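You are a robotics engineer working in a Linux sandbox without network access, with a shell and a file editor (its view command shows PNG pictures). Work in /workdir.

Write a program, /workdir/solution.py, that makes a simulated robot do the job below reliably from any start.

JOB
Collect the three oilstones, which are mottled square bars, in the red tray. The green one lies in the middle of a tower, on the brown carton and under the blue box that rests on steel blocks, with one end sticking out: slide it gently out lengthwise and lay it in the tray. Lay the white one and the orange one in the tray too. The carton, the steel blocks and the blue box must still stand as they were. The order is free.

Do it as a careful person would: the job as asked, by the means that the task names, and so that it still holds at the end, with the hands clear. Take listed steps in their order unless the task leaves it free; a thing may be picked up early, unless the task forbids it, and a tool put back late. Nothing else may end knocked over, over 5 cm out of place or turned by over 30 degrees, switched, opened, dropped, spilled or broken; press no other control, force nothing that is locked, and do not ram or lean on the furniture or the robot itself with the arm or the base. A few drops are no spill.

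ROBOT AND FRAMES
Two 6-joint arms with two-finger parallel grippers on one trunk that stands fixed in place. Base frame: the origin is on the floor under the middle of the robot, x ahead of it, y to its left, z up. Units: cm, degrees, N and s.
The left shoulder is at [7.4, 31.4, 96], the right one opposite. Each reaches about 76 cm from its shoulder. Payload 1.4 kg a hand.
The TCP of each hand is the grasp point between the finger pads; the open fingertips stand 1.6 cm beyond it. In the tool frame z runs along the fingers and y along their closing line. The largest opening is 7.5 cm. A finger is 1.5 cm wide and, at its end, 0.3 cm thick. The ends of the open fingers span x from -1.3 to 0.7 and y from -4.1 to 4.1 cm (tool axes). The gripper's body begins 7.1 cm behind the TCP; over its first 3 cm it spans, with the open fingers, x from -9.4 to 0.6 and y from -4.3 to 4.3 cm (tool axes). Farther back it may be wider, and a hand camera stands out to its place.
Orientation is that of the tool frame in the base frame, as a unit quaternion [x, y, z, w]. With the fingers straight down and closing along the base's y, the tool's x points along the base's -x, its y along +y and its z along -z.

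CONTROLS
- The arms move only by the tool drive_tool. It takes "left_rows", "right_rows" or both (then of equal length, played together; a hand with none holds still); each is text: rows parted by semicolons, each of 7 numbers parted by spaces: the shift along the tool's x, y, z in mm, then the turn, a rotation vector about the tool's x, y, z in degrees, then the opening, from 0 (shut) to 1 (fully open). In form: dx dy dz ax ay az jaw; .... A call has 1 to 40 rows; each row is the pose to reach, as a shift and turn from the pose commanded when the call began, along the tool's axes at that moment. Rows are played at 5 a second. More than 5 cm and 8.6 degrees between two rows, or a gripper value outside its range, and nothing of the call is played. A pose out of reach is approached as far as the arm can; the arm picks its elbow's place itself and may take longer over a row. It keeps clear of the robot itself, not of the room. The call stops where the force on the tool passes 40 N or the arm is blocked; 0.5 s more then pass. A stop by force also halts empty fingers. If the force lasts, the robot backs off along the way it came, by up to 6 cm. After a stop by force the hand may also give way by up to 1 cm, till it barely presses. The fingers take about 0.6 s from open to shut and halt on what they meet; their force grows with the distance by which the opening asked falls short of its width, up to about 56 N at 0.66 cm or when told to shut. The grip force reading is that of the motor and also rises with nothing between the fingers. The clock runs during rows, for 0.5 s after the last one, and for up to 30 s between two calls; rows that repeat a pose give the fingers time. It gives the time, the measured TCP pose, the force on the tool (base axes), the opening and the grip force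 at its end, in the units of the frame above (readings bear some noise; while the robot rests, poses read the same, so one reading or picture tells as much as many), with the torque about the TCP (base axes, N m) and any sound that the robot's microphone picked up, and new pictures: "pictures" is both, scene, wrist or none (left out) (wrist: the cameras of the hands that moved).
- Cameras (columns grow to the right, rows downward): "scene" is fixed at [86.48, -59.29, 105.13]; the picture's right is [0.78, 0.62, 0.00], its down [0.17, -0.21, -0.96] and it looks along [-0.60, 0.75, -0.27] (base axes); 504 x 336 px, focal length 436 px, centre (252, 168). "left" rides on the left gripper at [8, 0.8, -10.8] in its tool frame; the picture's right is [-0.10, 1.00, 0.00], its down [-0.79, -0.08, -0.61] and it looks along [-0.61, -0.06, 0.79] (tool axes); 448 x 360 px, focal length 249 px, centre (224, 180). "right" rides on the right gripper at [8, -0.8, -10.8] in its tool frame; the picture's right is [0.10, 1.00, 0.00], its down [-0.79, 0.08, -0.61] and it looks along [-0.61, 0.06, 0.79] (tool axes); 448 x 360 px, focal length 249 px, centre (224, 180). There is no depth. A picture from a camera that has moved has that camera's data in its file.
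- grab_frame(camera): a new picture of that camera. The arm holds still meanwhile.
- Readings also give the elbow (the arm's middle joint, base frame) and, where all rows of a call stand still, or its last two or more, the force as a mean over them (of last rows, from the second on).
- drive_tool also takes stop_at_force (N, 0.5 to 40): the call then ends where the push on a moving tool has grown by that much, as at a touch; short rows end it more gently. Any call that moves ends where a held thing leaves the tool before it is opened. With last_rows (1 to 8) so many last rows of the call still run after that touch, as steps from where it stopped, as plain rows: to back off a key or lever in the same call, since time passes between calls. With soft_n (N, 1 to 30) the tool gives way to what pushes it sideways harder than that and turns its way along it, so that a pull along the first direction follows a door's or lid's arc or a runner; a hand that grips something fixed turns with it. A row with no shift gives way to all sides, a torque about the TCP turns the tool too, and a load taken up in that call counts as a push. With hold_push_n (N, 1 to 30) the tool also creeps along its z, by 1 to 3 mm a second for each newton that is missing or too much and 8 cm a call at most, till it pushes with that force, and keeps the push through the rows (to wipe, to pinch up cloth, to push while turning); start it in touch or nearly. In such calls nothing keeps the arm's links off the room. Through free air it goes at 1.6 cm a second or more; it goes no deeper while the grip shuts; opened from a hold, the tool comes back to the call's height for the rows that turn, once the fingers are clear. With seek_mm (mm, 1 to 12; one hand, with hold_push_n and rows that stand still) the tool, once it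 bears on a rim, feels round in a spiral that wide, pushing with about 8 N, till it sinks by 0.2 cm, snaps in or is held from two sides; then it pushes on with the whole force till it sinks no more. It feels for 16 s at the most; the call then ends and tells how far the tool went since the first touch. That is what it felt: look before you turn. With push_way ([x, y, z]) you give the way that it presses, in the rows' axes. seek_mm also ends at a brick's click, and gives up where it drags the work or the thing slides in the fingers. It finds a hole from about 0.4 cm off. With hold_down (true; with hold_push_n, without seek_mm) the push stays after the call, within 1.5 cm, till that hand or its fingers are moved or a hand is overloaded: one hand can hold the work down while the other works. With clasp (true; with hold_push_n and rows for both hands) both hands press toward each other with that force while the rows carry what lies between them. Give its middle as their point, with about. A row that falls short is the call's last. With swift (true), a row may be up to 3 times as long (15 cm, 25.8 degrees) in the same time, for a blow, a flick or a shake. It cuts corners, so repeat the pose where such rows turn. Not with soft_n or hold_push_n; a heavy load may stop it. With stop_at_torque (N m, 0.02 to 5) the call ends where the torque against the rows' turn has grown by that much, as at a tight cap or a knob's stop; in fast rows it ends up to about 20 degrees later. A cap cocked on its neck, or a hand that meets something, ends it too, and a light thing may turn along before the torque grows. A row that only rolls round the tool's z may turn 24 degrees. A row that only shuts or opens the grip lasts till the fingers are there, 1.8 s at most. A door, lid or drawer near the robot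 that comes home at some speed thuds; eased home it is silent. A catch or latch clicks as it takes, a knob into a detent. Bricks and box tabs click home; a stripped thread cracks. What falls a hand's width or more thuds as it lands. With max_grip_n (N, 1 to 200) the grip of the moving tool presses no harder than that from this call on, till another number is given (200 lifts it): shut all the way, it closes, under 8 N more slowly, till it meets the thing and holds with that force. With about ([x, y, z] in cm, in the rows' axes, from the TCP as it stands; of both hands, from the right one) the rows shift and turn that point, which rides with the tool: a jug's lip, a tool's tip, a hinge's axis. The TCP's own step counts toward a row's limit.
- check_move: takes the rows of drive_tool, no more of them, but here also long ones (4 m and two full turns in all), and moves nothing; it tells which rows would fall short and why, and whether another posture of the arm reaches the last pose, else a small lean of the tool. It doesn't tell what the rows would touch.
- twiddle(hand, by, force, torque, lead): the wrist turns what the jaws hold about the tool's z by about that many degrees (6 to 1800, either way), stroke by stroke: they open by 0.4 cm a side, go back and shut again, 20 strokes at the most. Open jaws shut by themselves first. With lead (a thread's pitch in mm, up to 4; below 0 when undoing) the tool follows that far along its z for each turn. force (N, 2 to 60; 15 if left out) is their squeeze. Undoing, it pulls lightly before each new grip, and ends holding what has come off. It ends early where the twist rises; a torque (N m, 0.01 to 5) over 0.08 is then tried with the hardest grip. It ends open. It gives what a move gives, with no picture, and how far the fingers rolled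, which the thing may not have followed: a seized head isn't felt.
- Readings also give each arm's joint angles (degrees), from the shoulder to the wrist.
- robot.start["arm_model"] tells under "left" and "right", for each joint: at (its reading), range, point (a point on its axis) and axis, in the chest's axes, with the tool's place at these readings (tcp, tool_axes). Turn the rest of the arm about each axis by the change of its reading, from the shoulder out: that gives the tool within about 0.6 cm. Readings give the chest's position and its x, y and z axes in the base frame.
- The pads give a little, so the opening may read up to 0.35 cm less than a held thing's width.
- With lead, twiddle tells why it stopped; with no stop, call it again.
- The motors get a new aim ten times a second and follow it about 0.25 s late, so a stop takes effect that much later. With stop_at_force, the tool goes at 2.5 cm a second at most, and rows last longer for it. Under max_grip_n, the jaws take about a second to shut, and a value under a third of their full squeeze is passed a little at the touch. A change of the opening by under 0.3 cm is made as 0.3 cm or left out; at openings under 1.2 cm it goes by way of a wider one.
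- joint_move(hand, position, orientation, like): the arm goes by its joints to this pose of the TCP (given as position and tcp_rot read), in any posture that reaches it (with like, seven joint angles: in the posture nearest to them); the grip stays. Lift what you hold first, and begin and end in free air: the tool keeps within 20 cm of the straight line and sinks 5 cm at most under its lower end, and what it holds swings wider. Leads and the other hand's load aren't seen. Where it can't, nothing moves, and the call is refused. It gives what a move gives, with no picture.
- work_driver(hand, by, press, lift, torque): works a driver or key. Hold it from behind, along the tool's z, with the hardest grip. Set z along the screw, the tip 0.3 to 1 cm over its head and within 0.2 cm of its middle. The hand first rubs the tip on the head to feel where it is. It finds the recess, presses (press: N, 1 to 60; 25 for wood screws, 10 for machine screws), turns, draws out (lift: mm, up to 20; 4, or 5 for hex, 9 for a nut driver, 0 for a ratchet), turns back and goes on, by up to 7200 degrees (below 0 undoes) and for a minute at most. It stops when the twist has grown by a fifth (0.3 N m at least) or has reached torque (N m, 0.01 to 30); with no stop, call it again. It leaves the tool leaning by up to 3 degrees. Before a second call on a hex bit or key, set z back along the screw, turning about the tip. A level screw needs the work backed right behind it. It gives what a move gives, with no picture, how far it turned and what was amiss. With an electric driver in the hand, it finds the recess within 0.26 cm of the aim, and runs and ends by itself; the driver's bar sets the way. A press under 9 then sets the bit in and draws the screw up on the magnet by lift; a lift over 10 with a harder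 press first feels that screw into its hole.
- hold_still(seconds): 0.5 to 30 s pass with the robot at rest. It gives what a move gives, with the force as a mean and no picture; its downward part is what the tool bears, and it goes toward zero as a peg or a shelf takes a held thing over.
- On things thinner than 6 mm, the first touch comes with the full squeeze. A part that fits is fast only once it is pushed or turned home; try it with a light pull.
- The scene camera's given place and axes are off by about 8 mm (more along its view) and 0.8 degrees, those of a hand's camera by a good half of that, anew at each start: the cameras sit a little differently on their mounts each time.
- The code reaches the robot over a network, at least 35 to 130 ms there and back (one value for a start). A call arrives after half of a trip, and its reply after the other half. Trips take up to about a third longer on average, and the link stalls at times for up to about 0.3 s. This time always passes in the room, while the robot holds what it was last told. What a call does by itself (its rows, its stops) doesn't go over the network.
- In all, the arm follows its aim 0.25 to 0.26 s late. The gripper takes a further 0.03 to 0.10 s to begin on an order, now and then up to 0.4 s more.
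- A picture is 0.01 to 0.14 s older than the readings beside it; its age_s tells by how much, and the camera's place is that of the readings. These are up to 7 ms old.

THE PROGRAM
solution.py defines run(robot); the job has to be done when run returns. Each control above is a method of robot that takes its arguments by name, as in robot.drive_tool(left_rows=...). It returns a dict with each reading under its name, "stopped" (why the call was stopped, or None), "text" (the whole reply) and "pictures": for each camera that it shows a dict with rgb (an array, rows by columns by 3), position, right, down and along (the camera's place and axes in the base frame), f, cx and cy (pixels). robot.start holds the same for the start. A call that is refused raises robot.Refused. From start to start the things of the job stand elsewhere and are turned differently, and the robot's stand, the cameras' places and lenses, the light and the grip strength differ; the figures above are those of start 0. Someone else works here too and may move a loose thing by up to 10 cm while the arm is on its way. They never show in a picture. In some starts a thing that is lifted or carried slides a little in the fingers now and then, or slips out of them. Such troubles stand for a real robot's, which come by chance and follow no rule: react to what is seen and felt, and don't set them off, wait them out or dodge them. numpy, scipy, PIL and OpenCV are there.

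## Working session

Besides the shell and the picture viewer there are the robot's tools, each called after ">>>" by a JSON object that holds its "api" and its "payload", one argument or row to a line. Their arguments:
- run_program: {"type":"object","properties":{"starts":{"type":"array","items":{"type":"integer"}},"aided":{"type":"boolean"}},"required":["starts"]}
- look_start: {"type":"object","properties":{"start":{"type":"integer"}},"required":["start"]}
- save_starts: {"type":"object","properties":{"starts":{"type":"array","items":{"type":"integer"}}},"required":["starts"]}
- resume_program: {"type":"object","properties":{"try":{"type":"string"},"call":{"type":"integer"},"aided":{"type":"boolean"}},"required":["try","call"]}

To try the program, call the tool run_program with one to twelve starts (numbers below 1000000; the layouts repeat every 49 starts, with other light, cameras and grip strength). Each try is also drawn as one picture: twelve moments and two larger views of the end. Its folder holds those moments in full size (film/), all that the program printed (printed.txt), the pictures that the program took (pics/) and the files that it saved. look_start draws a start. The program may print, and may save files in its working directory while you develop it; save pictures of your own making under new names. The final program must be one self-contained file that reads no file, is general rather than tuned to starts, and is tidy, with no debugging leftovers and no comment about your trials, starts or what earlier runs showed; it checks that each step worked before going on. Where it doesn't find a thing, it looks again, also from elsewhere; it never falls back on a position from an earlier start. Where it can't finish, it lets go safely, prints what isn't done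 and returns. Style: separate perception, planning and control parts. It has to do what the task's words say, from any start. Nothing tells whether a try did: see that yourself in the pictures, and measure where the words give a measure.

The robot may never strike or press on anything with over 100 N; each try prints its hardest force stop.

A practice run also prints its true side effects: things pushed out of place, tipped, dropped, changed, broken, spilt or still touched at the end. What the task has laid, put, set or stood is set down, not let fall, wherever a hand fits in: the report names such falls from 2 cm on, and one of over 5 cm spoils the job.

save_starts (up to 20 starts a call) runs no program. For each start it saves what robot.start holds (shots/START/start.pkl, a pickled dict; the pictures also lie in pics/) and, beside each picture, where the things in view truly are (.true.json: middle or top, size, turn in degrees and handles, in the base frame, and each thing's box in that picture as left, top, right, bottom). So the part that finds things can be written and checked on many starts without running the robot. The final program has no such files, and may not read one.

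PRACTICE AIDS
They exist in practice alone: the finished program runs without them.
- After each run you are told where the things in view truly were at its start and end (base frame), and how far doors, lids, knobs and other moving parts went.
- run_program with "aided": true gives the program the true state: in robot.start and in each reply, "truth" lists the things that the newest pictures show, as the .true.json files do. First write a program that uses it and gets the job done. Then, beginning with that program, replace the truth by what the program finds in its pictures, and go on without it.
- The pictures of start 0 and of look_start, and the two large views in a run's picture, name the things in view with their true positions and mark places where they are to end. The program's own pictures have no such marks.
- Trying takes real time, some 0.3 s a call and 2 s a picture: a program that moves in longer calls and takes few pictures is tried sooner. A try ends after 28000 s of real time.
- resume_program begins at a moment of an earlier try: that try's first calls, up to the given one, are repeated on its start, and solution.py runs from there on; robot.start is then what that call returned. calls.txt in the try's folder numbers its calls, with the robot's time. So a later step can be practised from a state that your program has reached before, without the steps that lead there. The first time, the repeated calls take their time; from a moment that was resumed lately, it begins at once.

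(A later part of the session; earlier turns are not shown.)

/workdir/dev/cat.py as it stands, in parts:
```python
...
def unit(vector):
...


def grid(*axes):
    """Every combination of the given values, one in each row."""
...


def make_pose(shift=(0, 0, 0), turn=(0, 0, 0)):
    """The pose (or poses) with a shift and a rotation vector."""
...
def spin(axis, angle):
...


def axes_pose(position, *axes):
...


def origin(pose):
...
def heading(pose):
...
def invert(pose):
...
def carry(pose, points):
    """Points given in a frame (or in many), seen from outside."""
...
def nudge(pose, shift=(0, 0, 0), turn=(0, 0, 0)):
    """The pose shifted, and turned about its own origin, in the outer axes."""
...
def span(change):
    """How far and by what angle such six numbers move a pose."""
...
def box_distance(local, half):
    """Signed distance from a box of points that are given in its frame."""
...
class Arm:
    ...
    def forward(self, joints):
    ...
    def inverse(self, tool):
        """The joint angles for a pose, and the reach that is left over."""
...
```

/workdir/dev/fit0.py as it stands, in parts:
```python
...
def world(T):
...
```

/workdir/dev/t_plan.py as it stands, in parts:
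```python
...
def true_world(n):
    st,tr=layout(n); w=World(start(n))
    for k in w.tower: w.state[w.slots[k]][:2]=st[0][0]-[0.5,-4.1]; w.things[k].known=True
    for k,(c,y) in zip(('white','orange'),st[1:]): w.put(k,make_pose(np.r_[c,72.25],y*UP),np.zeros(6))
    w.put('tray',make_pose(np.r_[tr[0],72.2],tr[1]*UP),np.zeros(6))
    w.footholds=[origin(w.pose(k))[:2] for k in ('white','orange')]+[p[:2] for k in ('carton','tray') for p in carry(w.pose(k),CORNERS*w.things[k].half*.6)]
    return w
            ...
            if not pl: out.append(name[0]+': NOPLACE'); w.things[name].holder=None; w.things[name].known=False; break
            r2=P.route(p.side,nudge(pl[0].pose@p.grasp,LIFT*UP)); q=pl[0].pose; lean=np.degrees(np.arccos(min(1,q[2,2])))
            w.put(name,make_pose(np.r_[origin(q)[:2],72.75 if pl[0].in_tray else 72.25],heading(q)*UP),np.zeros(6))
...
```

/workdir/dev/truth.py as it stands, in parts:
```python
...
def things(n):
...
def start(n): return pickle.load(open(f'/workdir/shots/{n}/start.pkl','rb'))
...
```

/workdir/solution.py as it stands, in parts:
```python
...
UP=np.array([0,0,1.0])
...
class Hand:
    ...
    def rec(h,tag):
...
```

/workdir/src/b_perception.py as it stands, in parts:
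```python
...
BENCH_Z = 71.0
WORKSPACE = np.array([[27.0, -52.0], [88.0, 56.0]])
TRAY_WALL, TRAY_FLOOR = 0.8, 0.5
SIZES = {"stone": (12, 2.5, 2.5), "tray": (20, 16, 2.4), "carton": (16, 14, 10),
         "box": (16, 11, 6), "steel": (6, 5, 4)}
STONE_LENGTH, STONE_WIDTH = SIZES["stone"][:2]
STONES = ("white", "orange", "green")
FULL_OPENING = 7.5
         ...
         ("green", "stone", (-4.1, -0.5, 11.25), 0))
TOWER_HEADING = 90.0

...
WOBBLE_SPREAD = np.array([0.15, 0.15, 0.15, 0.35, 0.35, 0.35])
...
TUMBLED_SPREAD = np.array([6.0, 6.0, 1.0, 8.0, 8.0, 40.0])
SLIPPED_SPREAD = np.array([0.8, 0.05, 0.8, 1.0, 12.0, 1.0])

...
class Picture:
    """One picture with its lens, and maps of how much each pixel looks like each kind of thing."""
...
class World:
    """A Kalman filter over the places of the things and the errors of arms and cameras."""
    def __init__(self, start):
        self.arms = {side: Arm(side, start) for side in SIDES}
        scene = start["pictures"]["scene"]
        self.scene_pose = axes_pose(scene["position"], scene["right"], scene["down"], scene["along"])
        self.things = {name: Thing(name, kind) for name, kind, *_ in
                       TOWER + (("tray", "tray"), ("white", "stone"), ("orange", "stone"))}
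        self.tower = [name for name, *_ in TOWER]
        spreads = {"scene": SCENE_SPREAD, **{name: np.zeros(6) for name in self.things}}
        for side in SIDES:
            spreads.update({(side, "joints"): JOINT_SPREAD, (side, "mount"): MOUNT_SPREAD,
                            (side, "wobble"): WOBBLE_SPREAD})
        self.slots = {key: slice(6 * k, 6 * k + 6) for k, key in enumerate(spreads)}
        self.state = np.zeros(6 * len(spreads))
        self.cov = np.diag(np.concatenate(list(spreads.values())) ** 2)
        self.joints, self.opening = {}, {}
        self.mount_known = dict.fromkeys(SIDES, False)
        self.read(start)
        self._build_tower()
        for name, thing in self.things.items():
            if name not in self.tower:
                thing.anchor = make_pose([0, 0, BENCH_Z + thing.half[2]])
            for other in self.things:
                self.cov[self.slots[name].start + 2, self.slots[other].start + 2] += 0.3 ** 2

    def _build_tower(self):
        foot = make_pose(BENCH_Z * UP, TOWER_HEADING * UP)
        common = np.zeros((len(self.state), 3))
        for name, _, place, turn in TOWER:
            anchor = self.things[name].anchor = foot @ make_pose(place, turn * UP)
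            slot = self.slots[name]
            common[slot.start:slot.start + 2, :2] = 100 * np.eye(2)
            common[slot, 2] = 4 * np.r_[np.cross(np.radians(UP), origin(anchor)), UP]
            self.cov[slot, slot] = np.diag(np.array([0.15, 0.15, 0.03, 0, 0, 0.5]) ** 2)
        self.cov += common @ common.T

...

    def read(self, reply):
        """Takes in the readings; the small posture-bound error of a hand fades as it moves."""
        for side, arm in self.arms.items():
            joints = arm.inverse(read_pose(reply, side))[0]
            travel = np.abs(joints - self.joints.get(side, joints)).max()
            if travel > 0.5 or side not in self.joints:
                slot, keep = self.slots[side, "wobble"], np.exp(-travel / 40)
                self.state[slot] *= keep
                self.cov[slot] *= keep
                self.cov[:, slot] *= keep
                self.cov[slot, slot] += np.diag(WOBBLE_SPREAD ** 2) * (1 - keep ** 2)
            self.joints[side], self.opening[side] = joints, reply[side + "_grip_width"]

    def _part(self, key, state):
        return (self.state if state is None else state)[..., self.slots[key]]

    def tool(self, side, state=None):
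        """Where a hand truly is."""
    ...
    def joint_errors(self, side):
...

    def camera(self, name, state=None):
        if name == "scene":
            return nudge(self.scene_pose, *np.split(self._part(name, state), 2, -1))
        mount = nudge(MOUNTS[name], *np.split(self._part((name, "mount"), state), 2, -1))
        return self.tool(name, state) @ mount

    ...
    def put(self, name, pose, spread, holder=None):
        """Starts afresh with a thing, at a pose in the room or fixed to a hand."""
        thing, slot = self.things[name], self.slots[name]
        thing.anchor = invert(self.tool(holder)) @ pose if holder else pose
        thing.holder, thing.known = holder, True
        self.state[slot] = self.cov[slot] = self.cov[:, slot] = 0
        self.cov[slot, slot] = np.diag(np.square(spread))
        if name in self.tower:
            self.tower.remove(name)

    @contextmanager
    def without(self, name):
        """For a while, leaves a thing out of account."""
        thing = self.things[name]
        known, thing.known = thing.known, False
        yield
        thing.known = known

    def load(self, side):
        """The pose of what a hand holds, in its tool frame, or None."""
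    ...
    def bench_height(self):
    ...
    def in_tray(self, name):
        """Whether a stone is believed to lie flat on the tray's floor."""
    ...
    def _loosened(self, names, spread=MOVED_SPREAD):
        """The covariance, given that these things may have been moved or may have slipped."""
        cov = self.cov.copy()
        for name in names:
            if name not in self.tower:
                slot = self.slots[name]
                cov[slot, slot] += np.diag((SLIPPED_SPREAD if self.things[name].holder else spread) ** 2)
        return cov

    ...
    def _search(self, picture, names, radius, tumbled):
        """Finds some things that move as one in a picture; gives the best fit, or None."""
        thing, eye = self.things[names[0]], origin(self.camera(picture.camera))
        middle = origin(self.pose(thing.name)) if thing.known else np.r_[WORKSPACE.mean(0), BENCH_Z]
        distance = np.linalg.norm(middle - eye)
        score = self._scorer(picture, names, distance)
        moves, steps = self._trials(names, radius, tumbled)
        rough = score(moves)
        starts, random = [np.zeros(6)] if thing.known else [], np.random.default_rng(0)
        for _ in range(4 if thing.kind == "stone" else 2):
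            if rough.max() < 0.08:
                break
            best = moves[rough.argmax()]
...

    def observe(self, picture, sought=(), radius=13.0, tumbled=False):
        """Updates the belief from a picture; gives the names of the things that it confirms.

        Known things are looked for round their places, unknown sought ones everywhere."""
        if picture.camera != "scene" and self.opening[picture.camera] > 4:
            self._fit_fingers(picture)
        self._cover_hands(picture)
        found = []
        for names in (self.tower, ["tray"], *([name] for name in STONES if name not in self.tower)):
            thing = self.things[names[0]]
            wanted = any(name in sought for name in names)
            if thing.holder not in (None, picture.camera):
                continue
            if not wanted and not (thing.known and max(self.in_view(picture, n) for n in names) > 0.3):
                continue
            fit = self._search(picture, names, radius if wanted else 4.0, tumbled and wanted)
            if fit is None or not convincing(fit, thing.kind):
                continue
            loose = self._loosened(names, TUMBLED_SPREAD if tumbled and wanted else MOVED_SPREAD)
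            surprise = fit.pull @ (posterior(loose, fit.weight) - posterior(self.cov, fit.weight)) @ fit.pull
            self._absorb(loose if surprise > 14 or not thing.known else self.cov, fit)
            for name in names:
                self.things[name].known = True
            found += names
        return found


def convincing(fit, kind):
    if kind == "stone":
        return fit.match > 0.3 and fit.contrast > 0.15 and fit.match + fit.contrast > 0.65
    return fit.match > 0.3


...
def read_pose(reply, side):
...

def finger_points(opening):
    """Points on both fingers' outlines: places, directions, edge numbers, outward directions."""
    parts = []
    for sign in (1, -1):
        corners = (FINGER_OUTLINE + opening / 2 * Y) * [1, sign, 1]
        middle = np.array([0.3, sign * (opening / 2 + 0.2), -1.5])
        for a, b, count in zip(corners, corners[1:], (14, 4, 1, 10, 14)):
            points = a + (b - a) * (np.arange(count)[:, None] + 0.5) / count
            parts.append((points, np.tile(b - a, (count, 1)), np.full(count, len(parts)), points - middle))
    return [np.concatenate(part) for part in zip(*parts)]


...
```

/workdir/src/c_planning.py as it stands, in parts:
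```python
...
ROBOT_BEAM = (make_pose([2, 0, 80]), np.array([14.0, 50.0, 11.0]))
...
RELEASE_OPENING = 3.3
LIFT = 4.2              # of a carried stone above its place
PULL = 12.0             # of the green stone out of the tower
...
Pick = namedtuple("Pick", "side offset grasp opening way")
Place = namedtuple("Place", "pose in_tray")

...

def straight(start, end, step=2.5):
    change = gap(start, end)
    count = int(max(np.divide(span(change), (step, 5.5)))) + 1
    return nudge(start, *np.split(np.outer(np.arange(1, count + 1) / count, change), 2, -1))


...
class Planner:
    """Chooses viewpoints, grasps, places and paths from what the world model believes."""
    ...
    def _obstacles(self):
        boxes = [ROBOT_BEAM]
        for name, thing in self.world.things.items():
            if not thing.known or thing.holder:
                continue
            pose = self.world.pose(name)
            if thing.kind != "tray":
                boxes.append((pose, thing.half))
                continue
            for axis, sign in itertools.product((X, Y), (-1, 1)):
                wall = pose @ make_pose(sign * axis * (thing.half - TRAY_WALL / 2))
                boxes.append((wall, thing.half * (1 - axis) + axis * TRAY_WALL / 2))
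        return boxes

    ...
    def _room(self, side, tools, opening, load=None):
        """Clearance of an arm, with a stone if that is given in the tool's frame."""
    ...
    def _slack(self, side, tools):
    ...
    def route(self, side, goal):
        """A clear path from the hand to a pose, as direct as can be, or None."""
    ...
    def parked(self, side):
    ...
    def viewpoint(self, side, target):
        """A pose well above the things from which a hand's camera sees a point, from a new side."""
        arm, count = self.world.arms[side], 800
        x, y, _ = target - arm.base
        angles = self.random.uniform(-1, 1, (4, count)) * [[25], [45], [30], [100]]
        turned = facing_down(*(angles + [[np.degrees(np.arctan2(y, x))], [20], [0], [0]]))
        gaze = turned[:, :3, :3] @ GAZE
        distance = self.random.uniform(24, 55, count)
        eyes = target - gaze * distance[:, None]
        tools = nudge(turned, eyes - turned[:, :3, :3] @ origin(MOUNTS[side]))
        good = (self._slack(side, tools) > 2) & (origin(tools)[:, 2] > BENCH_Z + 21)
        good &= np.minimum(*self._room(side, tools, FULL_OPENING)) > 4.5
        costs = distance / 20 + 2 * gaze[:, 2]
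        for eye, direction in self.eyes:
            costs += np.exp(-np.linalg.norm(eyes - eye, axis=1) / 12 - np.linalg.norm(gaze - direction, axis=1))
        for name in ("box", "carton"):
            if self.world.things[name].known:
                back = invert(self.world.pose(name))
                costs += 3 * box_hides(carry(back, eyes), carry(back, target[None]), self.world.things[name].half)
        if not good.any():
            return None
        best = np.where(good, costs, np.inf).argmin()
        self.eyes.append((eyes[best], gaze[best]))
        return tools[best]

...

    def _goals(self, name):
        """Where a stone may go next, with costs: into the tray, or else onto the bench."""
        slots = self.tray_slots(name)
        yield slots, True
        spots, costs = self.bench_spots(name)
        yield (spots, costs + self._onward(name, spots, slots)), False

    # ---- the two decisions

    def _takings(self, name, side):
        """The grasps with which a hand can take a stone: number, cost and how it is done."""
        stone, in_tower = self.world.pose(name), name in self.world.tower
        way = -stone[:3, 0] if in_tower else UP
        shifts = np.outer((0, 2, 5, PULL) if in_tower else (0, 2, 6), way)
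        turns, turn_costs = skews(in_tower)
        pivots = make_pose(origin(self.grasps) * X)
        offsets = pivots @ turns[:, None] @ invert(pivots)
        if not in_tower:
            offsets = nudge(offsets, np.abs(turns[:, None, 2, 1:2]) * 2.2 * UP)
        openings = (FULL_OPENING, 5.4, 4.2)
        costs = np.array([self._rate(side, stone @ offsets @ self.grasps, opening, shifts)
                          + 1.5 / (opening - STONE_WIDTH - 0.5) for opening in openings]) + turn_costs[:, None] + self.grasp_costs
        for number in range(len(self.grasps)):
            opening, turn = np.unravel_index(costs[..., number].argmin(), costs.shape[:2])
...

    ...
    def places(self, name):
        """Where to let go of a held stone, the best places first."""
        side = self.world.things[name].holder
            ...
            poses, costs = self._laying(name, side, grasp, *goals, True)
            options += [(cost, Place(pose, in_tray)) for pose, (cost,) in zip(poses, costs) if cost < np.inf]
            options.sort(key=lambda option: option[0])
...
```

```bash
cd /workdir && cat > src/d_control.py <<'E'


# ==============================================================================
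# Control
# ==============================================================================

JOINT_FRICTION = np.array([0.17, 0.7, 0.45, 0.38, 0.4, 0.3])   # usual lag behind the aim
ROWS_PER_CALL = 40
HELD_WIDTH = (1.9, 3.0)


class Setback(Exception):
    """A step did not work; the job takes stock and goes on from what is then the case."""


class Hand:
    """Drives one hand to true poses, making up for the friction in its joints."""

    def __init__(self, robot, world, side):
        self.robot, self.world, self.side = robot, world, side
        self.arm = world.arms[side]
        self.aim = read_pose(robot.start, side)
        self.jaw = world.opening[side] / FULL_OPENING
        self.lags = np.outer((-1, 1), JOINT_FRICTION)

    def _play(self, poses):
        for first in range(0, len(poses), ROWS_PER_CALL):
            part = poses[first:first + ROWS_PER_CALL]
            changes = gap(np.eye(4), invert(self.aim) @ part) * [10, 10, 10, 1, 1, 1]
            rows = "; ".join(" ".join(f"{value:.3f}" for value in (*change, min(self.jaw, 1)))
                             for change in changes)
            reply = self.robot.drive_tool(**{self.side + "_rows": rows})
            self.world.read(reply)
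            self.aim = read_pose(reply, self.side) if reply["stopped"] else part[-1]
            if reply["stopped"]:
                raise Setback(f"the {self.side} hand was stopped: {reply['stopped']}")

    def _lag(self):
        return self.arm.inverse(self.aim)[0] - self.world.joints[self.side]

    def follow(self, path):
        """Runs along a path, leading each joint by the lag that it last showed in that direction."""
        joints = np.vstack([self.world.joints[self.side], self.world.readings_for(self.side, path)])
        travel = joints[-1] - joints[max(0, len(joints) - 4)]
        way = np.sign(travel) * (np.abs(travel) > 0.05)
        lead = self.lags.mean(0) + 0.4 * way * (self.lags[1] - self.lags[0])
        lead = np.where(np.abs(travel) > 2, lead, way * np.maximum(way * lead, way * self._lag()))
        lead = np.clip(np.where(way == 0, self._lag(), lead), -3 * JOINT_FRICTION, 3 * JOINT_FRICTION)
        poses = [self.aim, *self.arm.forward(joints[1:] + lead)]
        self._play(np.vstack([straight(a, b, 4.5, 8) for a, b in zip(poses, poses[1:])]))
        shown = np.clip(self._lag(), -2 * JOINT_FRICTION, 2 * JOINT_FRICTION)
        self.lags += 0.5 * (shown - self.lags) * (np.outer((-1, 1), travel) > 1.2)

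    def settle(self, goal, tolerance=0.15, tries=4):
        """Corrects the hand's pose till it is at the goal; gives the distance that is left."""
        for _ in range(tries):
            distance, angle = span(gap(self.world.tool(self.side), goal))
            if distance < tolerance and angle < 5 * tolerance:
                break
            self.follow(goal[None])
        return span(gap(self.world.tool(self.side), goal))[0]

    def glide(self, goal, step=1.0):
        self.follow(straight(self.world.tool(self.side), goal, step))

    def shift(self, vector, step=1.0):
        self.glide(nudge(self.world.tool(self.side), vector), step)

    def open(self, width):
        if abs(width / FULL_OPENING - self.jaw) > 0.02:
            self.jaw = width / FULL_OPENING
            self._play(np.array([self.aim] * 2))

    def shut(self):
        """Closes the fingers by stages, so that they meet a stone softly."""
        for width in (4.4, 3.4, 2.7, 0):
            if width < self.jaw * FULL_OPENING:
                self.open(width)

    def holding(self):
        return self.jaw == 0 and HELD_WIDTH[0] < self.world.opening[self.side] < HELD_WIDTH[1]
E
cat > src/e_job.py <<'E'


# ==============================================================================
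# The job
# ==============================================================================

MAX_STEPS = 45


class Job:
    """Decides on the next step from what is believed, carries it out and checks it."""

    def __init__(self, robot):
        self.robot = robot
        self.world = World(robot.start)
        self.planner = Planner(self.world)
        self.hands = {side: Hand(robot, self.world, side) for side in SIDES}
        self.active = None
        self.way_out = None
        self.failures = dict.fromkeys(STONES, 0)

    # ---- moving and looking

    def look(self, camera, sought=(), tumbled=False):
        data = self.robot.grab_frame(camera=camera)["pictures"][camera]
        return self.world.observe(self.world.picture(camera, data), sought, tumbled)

    def travel(self, side, goal):
        path = self.planner.route(side, goal)
        if path is None:
            raise Setback(f"no clear path for the {side} hand")
        self.hands[side].follow(path)

    def park(self, side):
        self.travel(side, self.planner.parked(side))

    def use(self, side):
        """Gives the bench over to one hand."""
        if self.active not in (None, side):
            self.park(self.active)
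        self.active = side
        return self.hands[side]

    def view(self, side, target, sought, tumbled=False):
        """Looks at a point from above; gives what was seen."""
        pose = self.planner.viewpoint(side, target)
        if pose is None:
            return []
        self.use(side).open(FULL_OPENING)
        self.travel(side, pose)
        return self.look(side, sought, tumbled)

    def nearer_side(self, point):
        return "left" if point[1] > (-12 if self.active == "left" else 12) else "right"

    def missing(self):
        return [name for name, thing in self.world.things.items() if not thing.known]

    def survey(self):
        """Finds the things, and lets each hand's camera see enough to calibrate its arm."""
        self.look("scene", ["carton", "tray"])
        for side in SIDES:
            self.park(side)
        tray, tower = (self.world.place_of(name) for name in ("tray", "green"))
        between = (tray + tower) / 2 * (1 - UP) + BENCH_Z * UP
        for side, target in (("left", between), ("left", tower), ("left", tray),
                             ("right", between), ("right", tray), ("right", tray - 20 * Y)):
            self.view(side, target, self.missing())

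    def search(self):
        """Looks all over the bench for what is missing."""
        for target in self.planner.random.permutation(grid((45, 65), (-35, -12, 12, 33), (BENCH_Z,))):
            self.view(self.nearer_side(target), target, self.missing(), tumbled=True)
            if not self.missing():
                return
        self.look("scene", self.missing())

    def find_again(self, name):
        """Looks for a stone round where it was, from several sides."""
        target = self.world.place_of(name)
        for _ in range(3):
            if name in self.view(self.nearer_side(target), target, [name, "tray"], tumbled=True):
                return
        self.world.forget(name)

    # ---- taking a stone

    def approach(self, name, pick):
        """Comes up to a stone by stages and looks at each; gives whether it stayed put."""
        hand, planned = self.use(pick.side), self.world.pose(name)
        hand.open(pick.opening)
        for distance in APPROACH:
            goal = nudge(self.world.pose(name) @ pick.offset @ pick.grasp, distance * pick.way)
            if distance == APPROACH[0]:
                self.travel(pick.side, goal)
            else:
                self.way_out = pick.way * (APPROACH[0] - distance)
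                hand.glide(goal)
            if hand.settle(goal, 0.15 + 0.04 * distance) > 0.8:
                raise Setback(f"the {pick.side} hand did not get to the {name} stone")
            if name not in self.look(pick.side, [name]):
                if distance:
                    self.doubted.add(name)
                    return False
            elif max(np.divide(span(gap(planned, self.world.pose(name))), (1.5, 8))) > 1:
                return False
        hand.settle(self.world.pose(name) @ pick.offset @ pick.grasp)
        return True

    def take(self, name):
        pick = self.planner.pick(name, unrest=1.5 * self.failures[name])
        self.failures[name] += 1
        if pick is None:
            self.failures[name] += 1
            self.doubted.add(name)
            raise Setback(f"no grasp for the {name} stone is in reach")
        if not self.approach(name, pick):
            raise Setback(f"the {name} stone is not where it was")
        hand, taken = self.hands[pick.side], self.world.pose(name) @ pick.offset
        hand.shut()
        if not hand.holding():
            self.doubted.add(name)
            raise Setback(f"the fingers missed the {name} stone")
        self.world.grip(name, pick.side, taken)
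        self.way_out = None
        if not self.world.in_tower(name):
            hand.shift(LIFT * UP)

    def slide_out(self, name):
        """Draws the held stone out of the tower along its length, in short and checked steps."""
        side = self.world.things[name].holder
        hand = self.hands[side]
        self.look(side, [name])
        for pose in self.planner.slide(name):
            goal = pose @ invert(self.world.load(side))
            hand.glide(goal, 0.4)
            if hand.settle(goal, 0.3, 2) > 1.0 or not hand.holding():
                raise Setback(f"the {name} stone does not follow the hand")

    # ---- laying it down

    def lay(self, name):
        side = self.world.things[name].holder
        hand = self.hands[side]
        self.look(side, [name])
        for place in self.planner.places(name):
            path = self.planner.route(side, self.planner.tool_over(name, place, LIFT))
            if path is not None:
                break
        else:
            raise Setback(f"no place for the {name} stone is in reach")
        hand.follow(path)
        for height in (LIFT, 0.15):
            goal = self.planner.tool_over(name, place, height)
            if height < LIFT:
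                self.way_out = LIFT * UP
                hand.glide(goal, 0.6)
            if hand.settle(goal, 0.25, 2) > 1.0 or not hand.holding():
                raise Setback(f"the {name} stone did not get to its place")
            self.look(side, [name, "tray"])
            if not self.planner.still_good(name, place, goal, height):
                raise Setback(f"the place for the {name} stone has changed")
        hand.open(RELEASE_OPENING)
        self.world.release(name)
        self.way_out = None
        hand.shift(3 * UP, 0.7)
        hand.open(FULL_OPENING)
        hand.shift(4 * UP)
        if name not in self.look(side, [name]):
            self.doubted.add(name)

    # ---- the whole

    def take_stock(self):
        """After a setback: notes a lost stone and backs away from close quarters."""
        way_out, self.way_out = self.way_out, None
        if self.active is None:
            return
        hand, held = self.hands[self.active], self.world.held()
        if held and not hand.holding():
            way_out = self.planner.way_off(held) * 5
            self.world.release(held)
            self.doubted.add(held)
        if hand.jaw == 0 and not hand.holding():
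            hand.open(4.2)
        if way_out is not None:
            hand.shift(way_out)

    def confirm(self):
        """Checks from above that all stones lie in the tray."""
        target, seen = self.world.place_of("tray"), set()
        for _ in range(3):
            seen |= set(self.view(self.nearer_side(target), target, ["tray", *STONES]))
            if seen >= {"tray", *STONES}:
                break
        self.doubted |= set(STONES) - seen
        return not self.doubted and not self.undone()

    def undone(self):
        return [name for name in STONES if not self.world.in_tray(name)]

    def step(self):
        """Does what comes next; gives whether the job is done."""
        held = self.world.held()
        if held and not self.hands[self.active].holding():
            raise Setback(f"the {held} stone slipped out")
        if held:
            (self.slide_out if self.world.in_tower(held) else self.lay)(held)
        elif self.doubted:
            self.find_again(self.doubted.pop())
        elif self.missing():
            self.search()
        elif self.undone():
            self.take(min(self.undone(), key=lambda name: self.failures[name] // 3))
        else:
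            return self.confirm()
        return False

    def work(self):
        self.doubted = set()
        self.survey()
        for _ in range(MAX_STEPS):
            try:
                if self.step():
                    break
            except Setback as setback:
                print(setback)
                self.take_stock()
        if self.active:
            self.park(self.active)
        print("not done:", self.undone())


def run(robot):
    Job(robot).work()
E
python3 - <<'E'
p='/workdir/src/c_planning.py'; s=open(p).read()
s=s.replace("def straight(start, end, step=2.5):","def straight(start, end, step=2.5, turn=5.5):").replace("(step, 5.5)","(step, turn)")
s=s.replace("LIFT = 4.2  ","APPROACH = (7, 3, 0)    # distances from a grasp at which the hand stops to look\nLIFT = 4.2  ")
s=s.replace("good = (self._slack(side, tools) > 2) & (origin(tools)[:, 2] > BENCH_Z + 21)\n        good &= np.minimum(*self._room(side, tools, FULL_OPENING)) > 4.5",
"room, height = self._room(side, tools, FULL_OPENING)\n        good = (self._slack(side, tools) > 2) & (room > 4) & (height > TOWER_HEIGHT + 1.5)")
s=s.replace("        boxes = [ROBOT_BEAM]\n","""        boxes = [ROBOT_BEAM]
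        if not self.world.things["carton"].known:
            boxes.append((make_pose([60, 0, BENCH_Z]), np.array([35, 60, TOWER_HEIGHT])))
""")
s=s.replace("""        stone, in_tower = self.world.pose(name), name in self.world.tower
        way = -stone[:3, 0] if in_tower else UP
        shifts = np.outer((0, 2, 5, PULL) if in_tower else (0, 2, 6), way)
""","""        stone, in_tower, way = self.world.pose(name), self.world.in_tower(name), self.way_off(name)
        shifts = np.outer(APPROACH + (PULL,) * in_tower, way)
""")
s=s.replace("""        if not in_tower:
            offsets = nudge(offsets, np.abs(turns[:, None, 2, 1:2]) * 2.2 * UP)
""","""        rise = np.abs(turns[:, None, 2, 1:2])
        offsets = nudge(offsets, (0.35 * (rise > 0.9) + 0.25 * Y * (rise < 0.9)) * UP if False else (np.where(rise > 0.9, 0.35 * UP, 0.25 * Y) if in_tower else 2.2 * rise * UP))
""".replace("(0.35 * (rise > 0.9) + 0.25 * Y * (rise < 0.9)) * UP if False else (","").replace("rise * UP))","rise * UP)"))
s=s.replace("Place = namedtuple(\"Place\", \"pose in_tray\")","Place = namedtuple(\"Place\", \"pose in_tray\")    # a pose in the tray's frame or in the room")
s=s.replace("""            options += [(cost, Place(pose, in_tray))""","""            poses = invert(self.world.pose("tray")) @ poses if in_tray else poses
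            options += [(cost, Place(pose, in_tray))""")
s=s.replace("""    # ---- the two decisions
""","""    # ---- taking and laying

    def way_off(self, name):
        \"\"\"The direction in which a stone comes free.\"\"\"
        return -self.world.pose("box")[:3, 0] if self.world.in_tower(name) else UP

    def slide(self, name):
        \"\"\"Poses for the green stone on its way out, clear of the steel blocks and barely on the carton.\"\"\"
        way, stone = self.way_off(name), self.world.pose(name)
        middle = (self.world.place_of("near steel") + self.world.place_of("far steel")) / 2
        middle[2] = self.world.place_of("carton")[2] + (SIZES["carton"][2] + STONE_WIDTH) / 2 + 0.25
        out = (origin(stone) - middle) @ way
        upright = make_pose(middle, heading(self.world.pose("box")) * UP)
        local = invert(upright) @ stone
        line = upright @ spin(X, np.degrees(np.arctan2(local[2, 1], local[1, 1])))
        distances = [d for d in (7, 8, 9, 10, 11.5, 13, 15, 16.5, 6.1 + PULL) if d > out + 0.4]
        return nudge(line, np.outer(distances, way))

    def tool_over(self, name, place, height):
        \"\"\"The tool's pose with the held stone at some height over its place.\"\"\"
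        pose = self.world.pose("tray") @ place.pose if place.in_tray else place.pose
        return nudge(pose @ invert(self.world.load(self.world.things[name].holder)), height * UP)

    def still_good(self, name, place, tool, height):
        \"\"\"Whether a place can still be used after a new look, from the tool pose that was meant for it.\"\"\"
        side = self.world.things[name].holder
        distance, angle = span(gap(tool, self.tool_over(name, place, height)))
        final = self.tool_over(name, place, 0)
        room = self._room(side, final, STONE_WIDTH, self.world.load(side))[0]
        near = distance < 0.9 + 0.25 * height and angle < 8 + height
        return near and room > 0 and self._slack(side, final) > 0.15
""")
open(p,'w').write(s)

p='/workdir/src/b_perception.py'; s=open(p).read()
s=s.replace("TOWER_HEADING = 90.0","TOWER_HEADING, TOWER_HEIGHT = 90.0, 20.0")
s=s.replace('''        scene = start["pictures"]["scene"]
        self.scene_pose = axes_pose(scene["position"], scene["right"], scene["down"], scene["along"])
''','''        self.scene_pose = camera_pose(start["pictures"]["scene"])
        self.told_mounts = {side: invert(read_pose(start, side)) @ camera_pose(start["pictures"][side])
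                            for side in SIDES}
        self.footholds = []
''')
s=s.replace('''            if name not in self.tower:
                thing.anchor = make_pose([0, 0, BENCH_Z + thing.half[2]])
''','''            if name not in self.tower:
                thing.anchor = make_pose([*WORKSPACE.mean(0), BENCH_Z + thing.half[2]])
''')
s=s.replace("foot = make_pose(BENCH_Z * UP, TOWER_HEADING * UP)","foot = make_pose([*WORKSPACE.mean(0), BENCH_Z], TOWER_HEADING * UP)")
s=s.replace("np.cross(np.radians(UP), origin(anchor))","np.cross(np.radians(UP), origin(anchor) - origin(foot))")
a=s.index('    def read(self, reply):'); b=s.index('    def _part(')
s=s[:a]+'''    def _locate(self, side, pose):
        """Takes in a hand's reading; its small posture-bound error fades as it moves."""
        joints = self.arms[side].inverse(pose)[0]
        slot, keep = self.slots[side, "wobble"], np.exp(-np.abs(joints - self.joints.get(side, joints)).max() / 40)
        self.state[slot] *= keep
        self.cov[slot] *= keep
        self.cov[:, slot] *= keep
        self.cov[slot, slot] += np.diag(WOBBLE_SPREAD ** 2) * (1 - keep ** 2)
        self.joints[side] = joints

    def read(self, reply):
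        for side in SIDES:
            self._locate(side, read_pose(reply, side))
            self.opening[side] = reply[side + "_grip_width"]

    def picture(self, camera, data):
        if camera in SIDES:
            self._locate(camera, camera_pose(data) @ invert(self.told_mounts[camera]))
        return Picture(camera, data)

'''+s[b:]
s=s.replace('''    def camera(self, name, state=None):''','''    def readings_for(self, side, poses):
        """The joint readings at which a hand is truly at these poses."""
        shift, turn = np.split(self._part((side, "wobble"), None), 2)
        return self.arms[side].inverse(nudge(poses, -shift, -turn))[0] - self.joint_errors(side)

    def camera(self, name, state=None):''')
s=s.replace('''    @contextmanager
''','''    def place_of(self, name):
        return origin(self.pose(name))

    def held(self):
        return next((name for name, thing in self.things.items() if thing.holder), None)

    def grip(self, name, side, pose):
        """Notes that a hand has closed on a stone, which then lies square between the pads."""
        local = invert(self.tool(side)) @ pose
        across = np.sign(local[1, 1]) * Y
        along = unit(local[:3, 0] * (1 - Y))
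        local = axes_pose(origin(local) * (1 - Y), along, across, np.cross(along, across))
        self.put(name, self.tool(side) @ local, GRIPPED_SPREAD, side)

    def release(self, name):
        """Notes that a stone has left the hand and come to lie flat on what is below it."""
        pose = self.pose(name)
        floor = self.bench_height()
        for below, rise in (("tray", TRAY_FLOOR), ("carton", SIZES["carton"][2])):
            if (np.abs(origin(invert(self.pose(below)) @ pose)) < self.things[below].half)[:2].all():
                floor += rise
        self.put(name, make_pose([*origin(pose)[:2], floor + STONE_WIDTH / 2], heading(pose) * UP), LAID_SPREAD)

    def forget(self, name):
        self.put(name, make_pose([*WORKSPACE.mean(0), self.bench_height() + STONE_WIDTH / 2]), LAID_SPREAD)
        self.things[name].known = False

    def in_tower(self, name):
        """Whether some of a stone is still over the carton."""
        ends = carry(invert(self.pose("carton")) @ self.pose(name), np.outer((-1, 1), X) * STONE_LENGTH / 2)
        return bool((box_distance(ends - (6, 0, 6.25)[2] * UP, np.array([8, 7, 2])) < 0.5).any())

    @contextmanager
''')
s=s.replace("SLIPPED_SPREAD =","LAID_SPREAD = (0.4, 0.4, 0.12, 0.3, 0.3, 3.0)\nGRIPPED_SPREAD = (0.3, 0.03, 0.3, 0.3, 1.5, 0.3)\nSLIPPED_SPREAD =")
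s=s.replace("def observe(self, picture, sought=(), radius=13.0, tumbled=False):","def observe(self, picture, sought=(), tumbled=False):").replace("radius if wanted else 4.0","SEARCH_RADIUS if wanted else 4.0")
s=s.replace("TRAY_WALL, TRAY_FLOOR","SEARCH_RADIUS = 13.0\nTRAY_WALL, TRAY_FLOOR",1)
s=s.replace('''            for name in names:
                self.things[name].known = True
''','''            for name in names:
                if not self.things[name].known and name in ("carton", "tray", "white", "orange"):
                    self.footholds += [p[:2] for p in carry(self.pose(name), CORNERS * self.things[name].half * 0.5)]
                self.things[name].known = True
''')
s=s.replace("return fit.match > 0.3 and fit.contrast > 0.15 and fit.match + fit.contrast > 0.65","return fit.match > 0.45 and fit.contrast > 0.2 and fit.match + fit.contrast > 0.85")
s=s.replace('''def finger_points(''','''def camera_pose(data):
    return axes_pose(data["position"], data["right"], data["down"], data["along"])


def finger_points(''')
s=s.replace("middle = origin(self.pose(thing.name)) if thing.known else np.r_[WORKSPACE.mean(0), BENCH_Z]\n        distance = np.linalg.norm(middle - eye)","distance = np.linalg.norm(self.place_of(thing.name) - eye)")
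open(p,'w').write(s)
E
cat > dev/rec.py <<'E'


# ---- dev recorder
import pickle, time, traceback
LOG = []; NOTES = []; CALLS = []; SNAPS = []
np.set_printoptions(precision=2, suppress=True, linewidth=170)
def note(*a): NOTES.append('%d: ' % len(CALLS) + ' '.join(str(x) for x in a))
_conv = convincing
def convincing(fit, kind, *a):
    r = _conv(fit, kind, *a); LOG.append('%s%s %.2f/%.2f/%.1f' % ('' if r else '!', kind[:2], fit.match, fit.contrast, fit.seen)); return r
def terr(w, name, T):
    P = w.pose(name); k = {'stone': 'oilstone', 'tray': 'reject tray', 'box': 'spares box', 'carton': 'carton'}[w.things[name].kind]
    c = [(np.array(t.get('centre') or np.add(t['top'], [0, 0, .7])), t['yaw']) for t in T or [] if t['name'] == k]
    if not c: return None
    c, y = min(c, key=lambda a: np.linalg.norm(a[0] - origin(P)))
    return np.r_[origin(P) - c, (heading(P) - y + 90) % 180 - 90]
_obs = World.observe
def observe(w, pic, sought=(), *a, **k):
    import copy
    LOG.clear(); t0 = time.time(); ref = lambda: w.camera('scene') if pic.camera == 'scene' else w.tool(pic.camera)
    before = {n: invert(ref()) @ w.pose(n) for n in w.things}; snap = pickle.dumps(w.__dict__ | {'things': {n: t.__dict__ for n, t in w.things.items()}, 'arms': None})
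    f = _obs(w, pic, sought, *a, **k); out = []
    for n in ('box', 'tray', 'white', 'orange', 'green'):
        if n in f:
            d = span(gap(before[n], invert(ref()) @ w.pose(n))); e = terr(w, n, CALLS[-1][2].get('truth'))
            out.append('%s%s d%.1f/%.1f' % (n[0], '*' if w.things[n].holder else '', *d) + ('' if e is None else ' e(%.1f %.1f %.1f %.0f)' % tuple(e)))
    SNAPS.append((len(CALLS), snap, pic.camera, list(sought), a, k))
    note('LOOK#%d' % (len(SNAPS) - 1), pic.camera[0], '%.0fs' % (time.time() - t0), '; '.join(out), '|', ' '.join(LOG)); return f
World.observe = observe
def desc(p):
    g = p.grasp; tilt = np.degrees(np.arcsin(-g[2, 0])); s = origin(g)[0] * np.sign(g[0, 0]); r = Rotation.from_matrix(p.offset[:3, :3]).as_euler('ZYX', degrees=True)
    return '%s s%.0f t%.0f%s%s%s' % (p.side[0].upper(), s, tilt, ' r%.0f' % r[2] if abs(r[2]) > 1 else '', ' g%.0f' % r[0] if abs(r[0]) > 1 else '', ' o%.0f' % p.opening if p.opening < 7 else '')
def wrap(cls, name, show):
    f = getattr(cls, name)
    def g(self, *a, **k):
        r = f(self, *a, **k); note(show(self, r, *a)); return r
    setattr(cls, name, g)
wrap(Planner, 'pick', lambda s, r, n, *a: 'PICK %s %s cost %.1f' % (n, r and desc(r), getattr(s, 'cost', 0)))
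wrap(Planner, 'places', lambda s, r, n, *a: 'PLACES %s %s cost %.1f' % (n, r and (r[0].in_tray, gap(np.eye(4), r[0].pose)), getattr(s, 'cost', 0)))
wrap(Hand, 'settle', lambda s, r, g, *a: 'settle %s' % gap(g, s.world.tool(s.side)))
wrap(Hand, 'shut', lambda s, r: 'SHUT %.2f' % s.world.opening[s.side])
_init = Setback.__init__
Setback.__init__ = lambda s, *a: (_init(s, *a), note('SETBACK', *a))[0]
class Recorder:
    def __init__(s, robot): s.robot, s.start, s.Refused = robot, robot.start, robot.Refused
    def __getattr__(s, name):
        def call(**k):
            r = getattr(s.robot, name)(**k); CALLS.append((name, k, r)); return r
        return call
_run = run
def run(robot):
    try: _run(Recorder(robot))
    finally:
        open('notes.txt', 'w').write('\n'.join(NOTES) + '\n'); pickle.dump((robot.start, CALLS, SNAPS), open('log.pkl', 'wb'))
E
cat > mk.sh <<'E'
#!/bin/sh
cd /workdir; if [ "$1" = final ]; then cat src/*.py > solution.py; else cat src/*.py dev/rec.py > solution.py; fi; python3 -c "import solution"
E
chmod +x mk.sh; ./mk.sh; sed -i 's/q=pl\[0\].pose;/q=w.pose("tray")@pl[0].pose if pl[0].in_tray else pl[0].pose;/; s/nudge(pl\[0\].pose@p.grasp,LIFT\*UP)/P.tool_over(name,pl[0],LIFT)/; s/=st\[0\]\[0\]-\[0.5,-4.1\]/=st[0][0]-[0.5,-4.1]-WORKSPACE.mean(0)/' dev/t_plan.py; OMP_NUM_THREADS=1 python3 dev/t_plan.py 2 19
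```

```text
2 ok  4s w:L s0 t-0>T 6 | o:R s0 t12>T 5 | g:L s-4 t-0>T 7
19 ok  3s w:L s0 t33>T 7 | o:R s2 t33>T 5 | g:R s-5 t-10 r-90>(50,-18) 16 | g:R s-0 t33>T 5
```

>>> {"api": "run_program", "payload": {
  "starts": [2,19],
  "aided": true
}}

```text
start 2: the program ran to its end; ended at 797 s after 448 calls; force stops 0; side effects: reject tray was pushed out of place; reject tray is still touched; oilstone is still touched; picture: runs/009_start2/film.png
truly, at the start (base frame, cm): oilstone middle [49.1, 25.9, 82.2], turned -90.0 degrees; reject tray top [46.9, -9.0, 71.5], turned -19.0 degrees; oilstone middle [46.8, 10.7, 72.2], turned 132.0 degrees; oilstone middle [49.6, -24.5, 72.2], turned 170.0 degrees; spares box middle [44.1, 32.0, 88.0], turned -90.0 degrees; steel block blank middle [44.1, 32.0, 84.0], turned -90.0 degrees; reject tray middle [46.9, -9.0, 72.2], turned -19.0 degrees; steel block blank middle [44.1, 32.0, 82.0], turned -90.0 degrees; steel block blank middle [53.1, 32.0, 84.0], turned -90.0 degrees; steel block blank middle [53.1, 32.0, 82.0], turned -90.0 degrees; carton middle [48.6, 30.0, 76.0], turned -85.0 degrees
truly, at the end (base frame, cm): oilstone middle [25.2, -45.8, 98.0], turned -39.0 degrees; reject tray top [30.8, -42.3, 96.6], turned -39.0 degrees; oilstone middle [32.7, -38.1, 97.6], turned 126.0 degrees; oilstone middle [30.0, -41.5, 97.8], turned 127.0 degrees; spares box middle [44.1, 32.0, 88.0], turned -90.0 degrees; reject tray middle [30.8, -42.3, 97.3], turned -39.0 degrees; steel block blank middle [44.1, 32.0, 84.0], turned -90.0 degrees; steel block blank middle [44.1, 32.0, 82.0], turned -90.0 degrees; steel block blank middle [53.1, 32.0, 84.0], turned -90.0 degrees; steel block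 blank middle [53.1, 32.0, 82.0], turned -90.0 degrees; carton middle [48.6, 30.0, 76.0], turned -85.0 degrees
the orange stone is not where it was
the orange stone is not where it was
the left hand did not get to the white stone
the orange stone is not where it was
the place for the orange stone has changed
the place for the orange stone has changed
the place for the orange stone has changed
the place for the orange stone has changed
the place for the orange stone has changed
the white stone is not where it was
the green stone is not where it was
the green stone is not where it was
the place for the orange stone has changed
the green stone did not get to its place
the place for the green stone has changed
the green stone did not get to its place
the green stone did not get to its place
the place for the green stone has changed
the green stone did not get to its place
not done: ['white', 'orange', 'green']

start 19: the program ran to its end; ended at 469 s after 271 calls; force stops 0; side effects: reject tray tipped; oilstone on the floor; oilstone on the floor; reject tray was pushed out of place; reject tray is still touched; oilstone was dropped, not set down; picture: runs/009_start19/film.png
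truly, at the start (base frame, cm): oilstone middle [58.1, 25.9, 82.2], turned -90.0 degrees; reject tray top [58.6, 0.8, 71.5], turned 96.0 degrees; oilstone middle [40.0, -0.8, 72.2], turned 176.0 degrees; oilstone middle [49.7, -24.6, 72.2], turned -52.0 degrees; spares box middle [53.1, 32.0, 88.0], turned -90.0 degrees; steel block blank middle [53.1, 32.0, 84.0], turned -90.0 degrees; steel block blank middle [53.1, 32.0, 82.0], turned -90.0 degrees; steel block blank middle [62.1, 32.0, 84.0], turned -90.0 degrees; steel block blank middle [62.1, 32.0, 82.0], turned -90.0 degrees; carton middle [57.6, 30.0, 76.0], turned -85.0 degrees
truly, at the end (base frame, cm): oilstone middle [58.1, 25.9, 82.2], turned -90.0 degrees; spares box middle [53.1, 32.0, 88.0], turned -90.0 degrees; steel block blank middle [53.1, 32.0, 84.0], turned -90.0 degrees; steel block blank middle [53.1, 32.0, 82.0], turned -90.0 degrees; steel block blank middle [62.1, 32.0, 84.0], turned -90.0 degrees; carton middle [57.6, 30.0, 76.0], turned -85.0 degrees; steel block blank middle [62.1, 32.0, 82.0], turned -90.0 degrees
the place for the white stone has changed
the place for the white stone has changed
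the place for the white stone has changed
the place for the white stone has changed
the white stone is not where it was
the white stone is not where it was
the orange stone is not where it was
the place for the orange stone has changed
the orange stone did not get to its place
the place for the orange stone has changed
the orange stone did not get to its place
the orange stone did not get to its place
the place for the orange stone has changed
no place for the orange stone is in reach
no place for the orange stone is in reach
no place for the orange stone is in reach
no place for the orange stone is in reach
no place for the orange stone is in reach
no place for the orange stone is in reach
the orange stone did not get to its place
the place for the orange stone has changed
the place for the orange stone has changed
the orange stone did not get to its place
the place for the orange stone has changed
the orange stone did not get to its place
the place for the orange stone has changed
the place for the orange stone has changed
the orange stone did not get to its place
the place for the orange stone has changed
the place for the orange stone has changed
no grasp for the green stone is in reach
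no grasp for the green stone is in reach
the white stone is not where it was
not done: ['white', 'orange', 'green']
```

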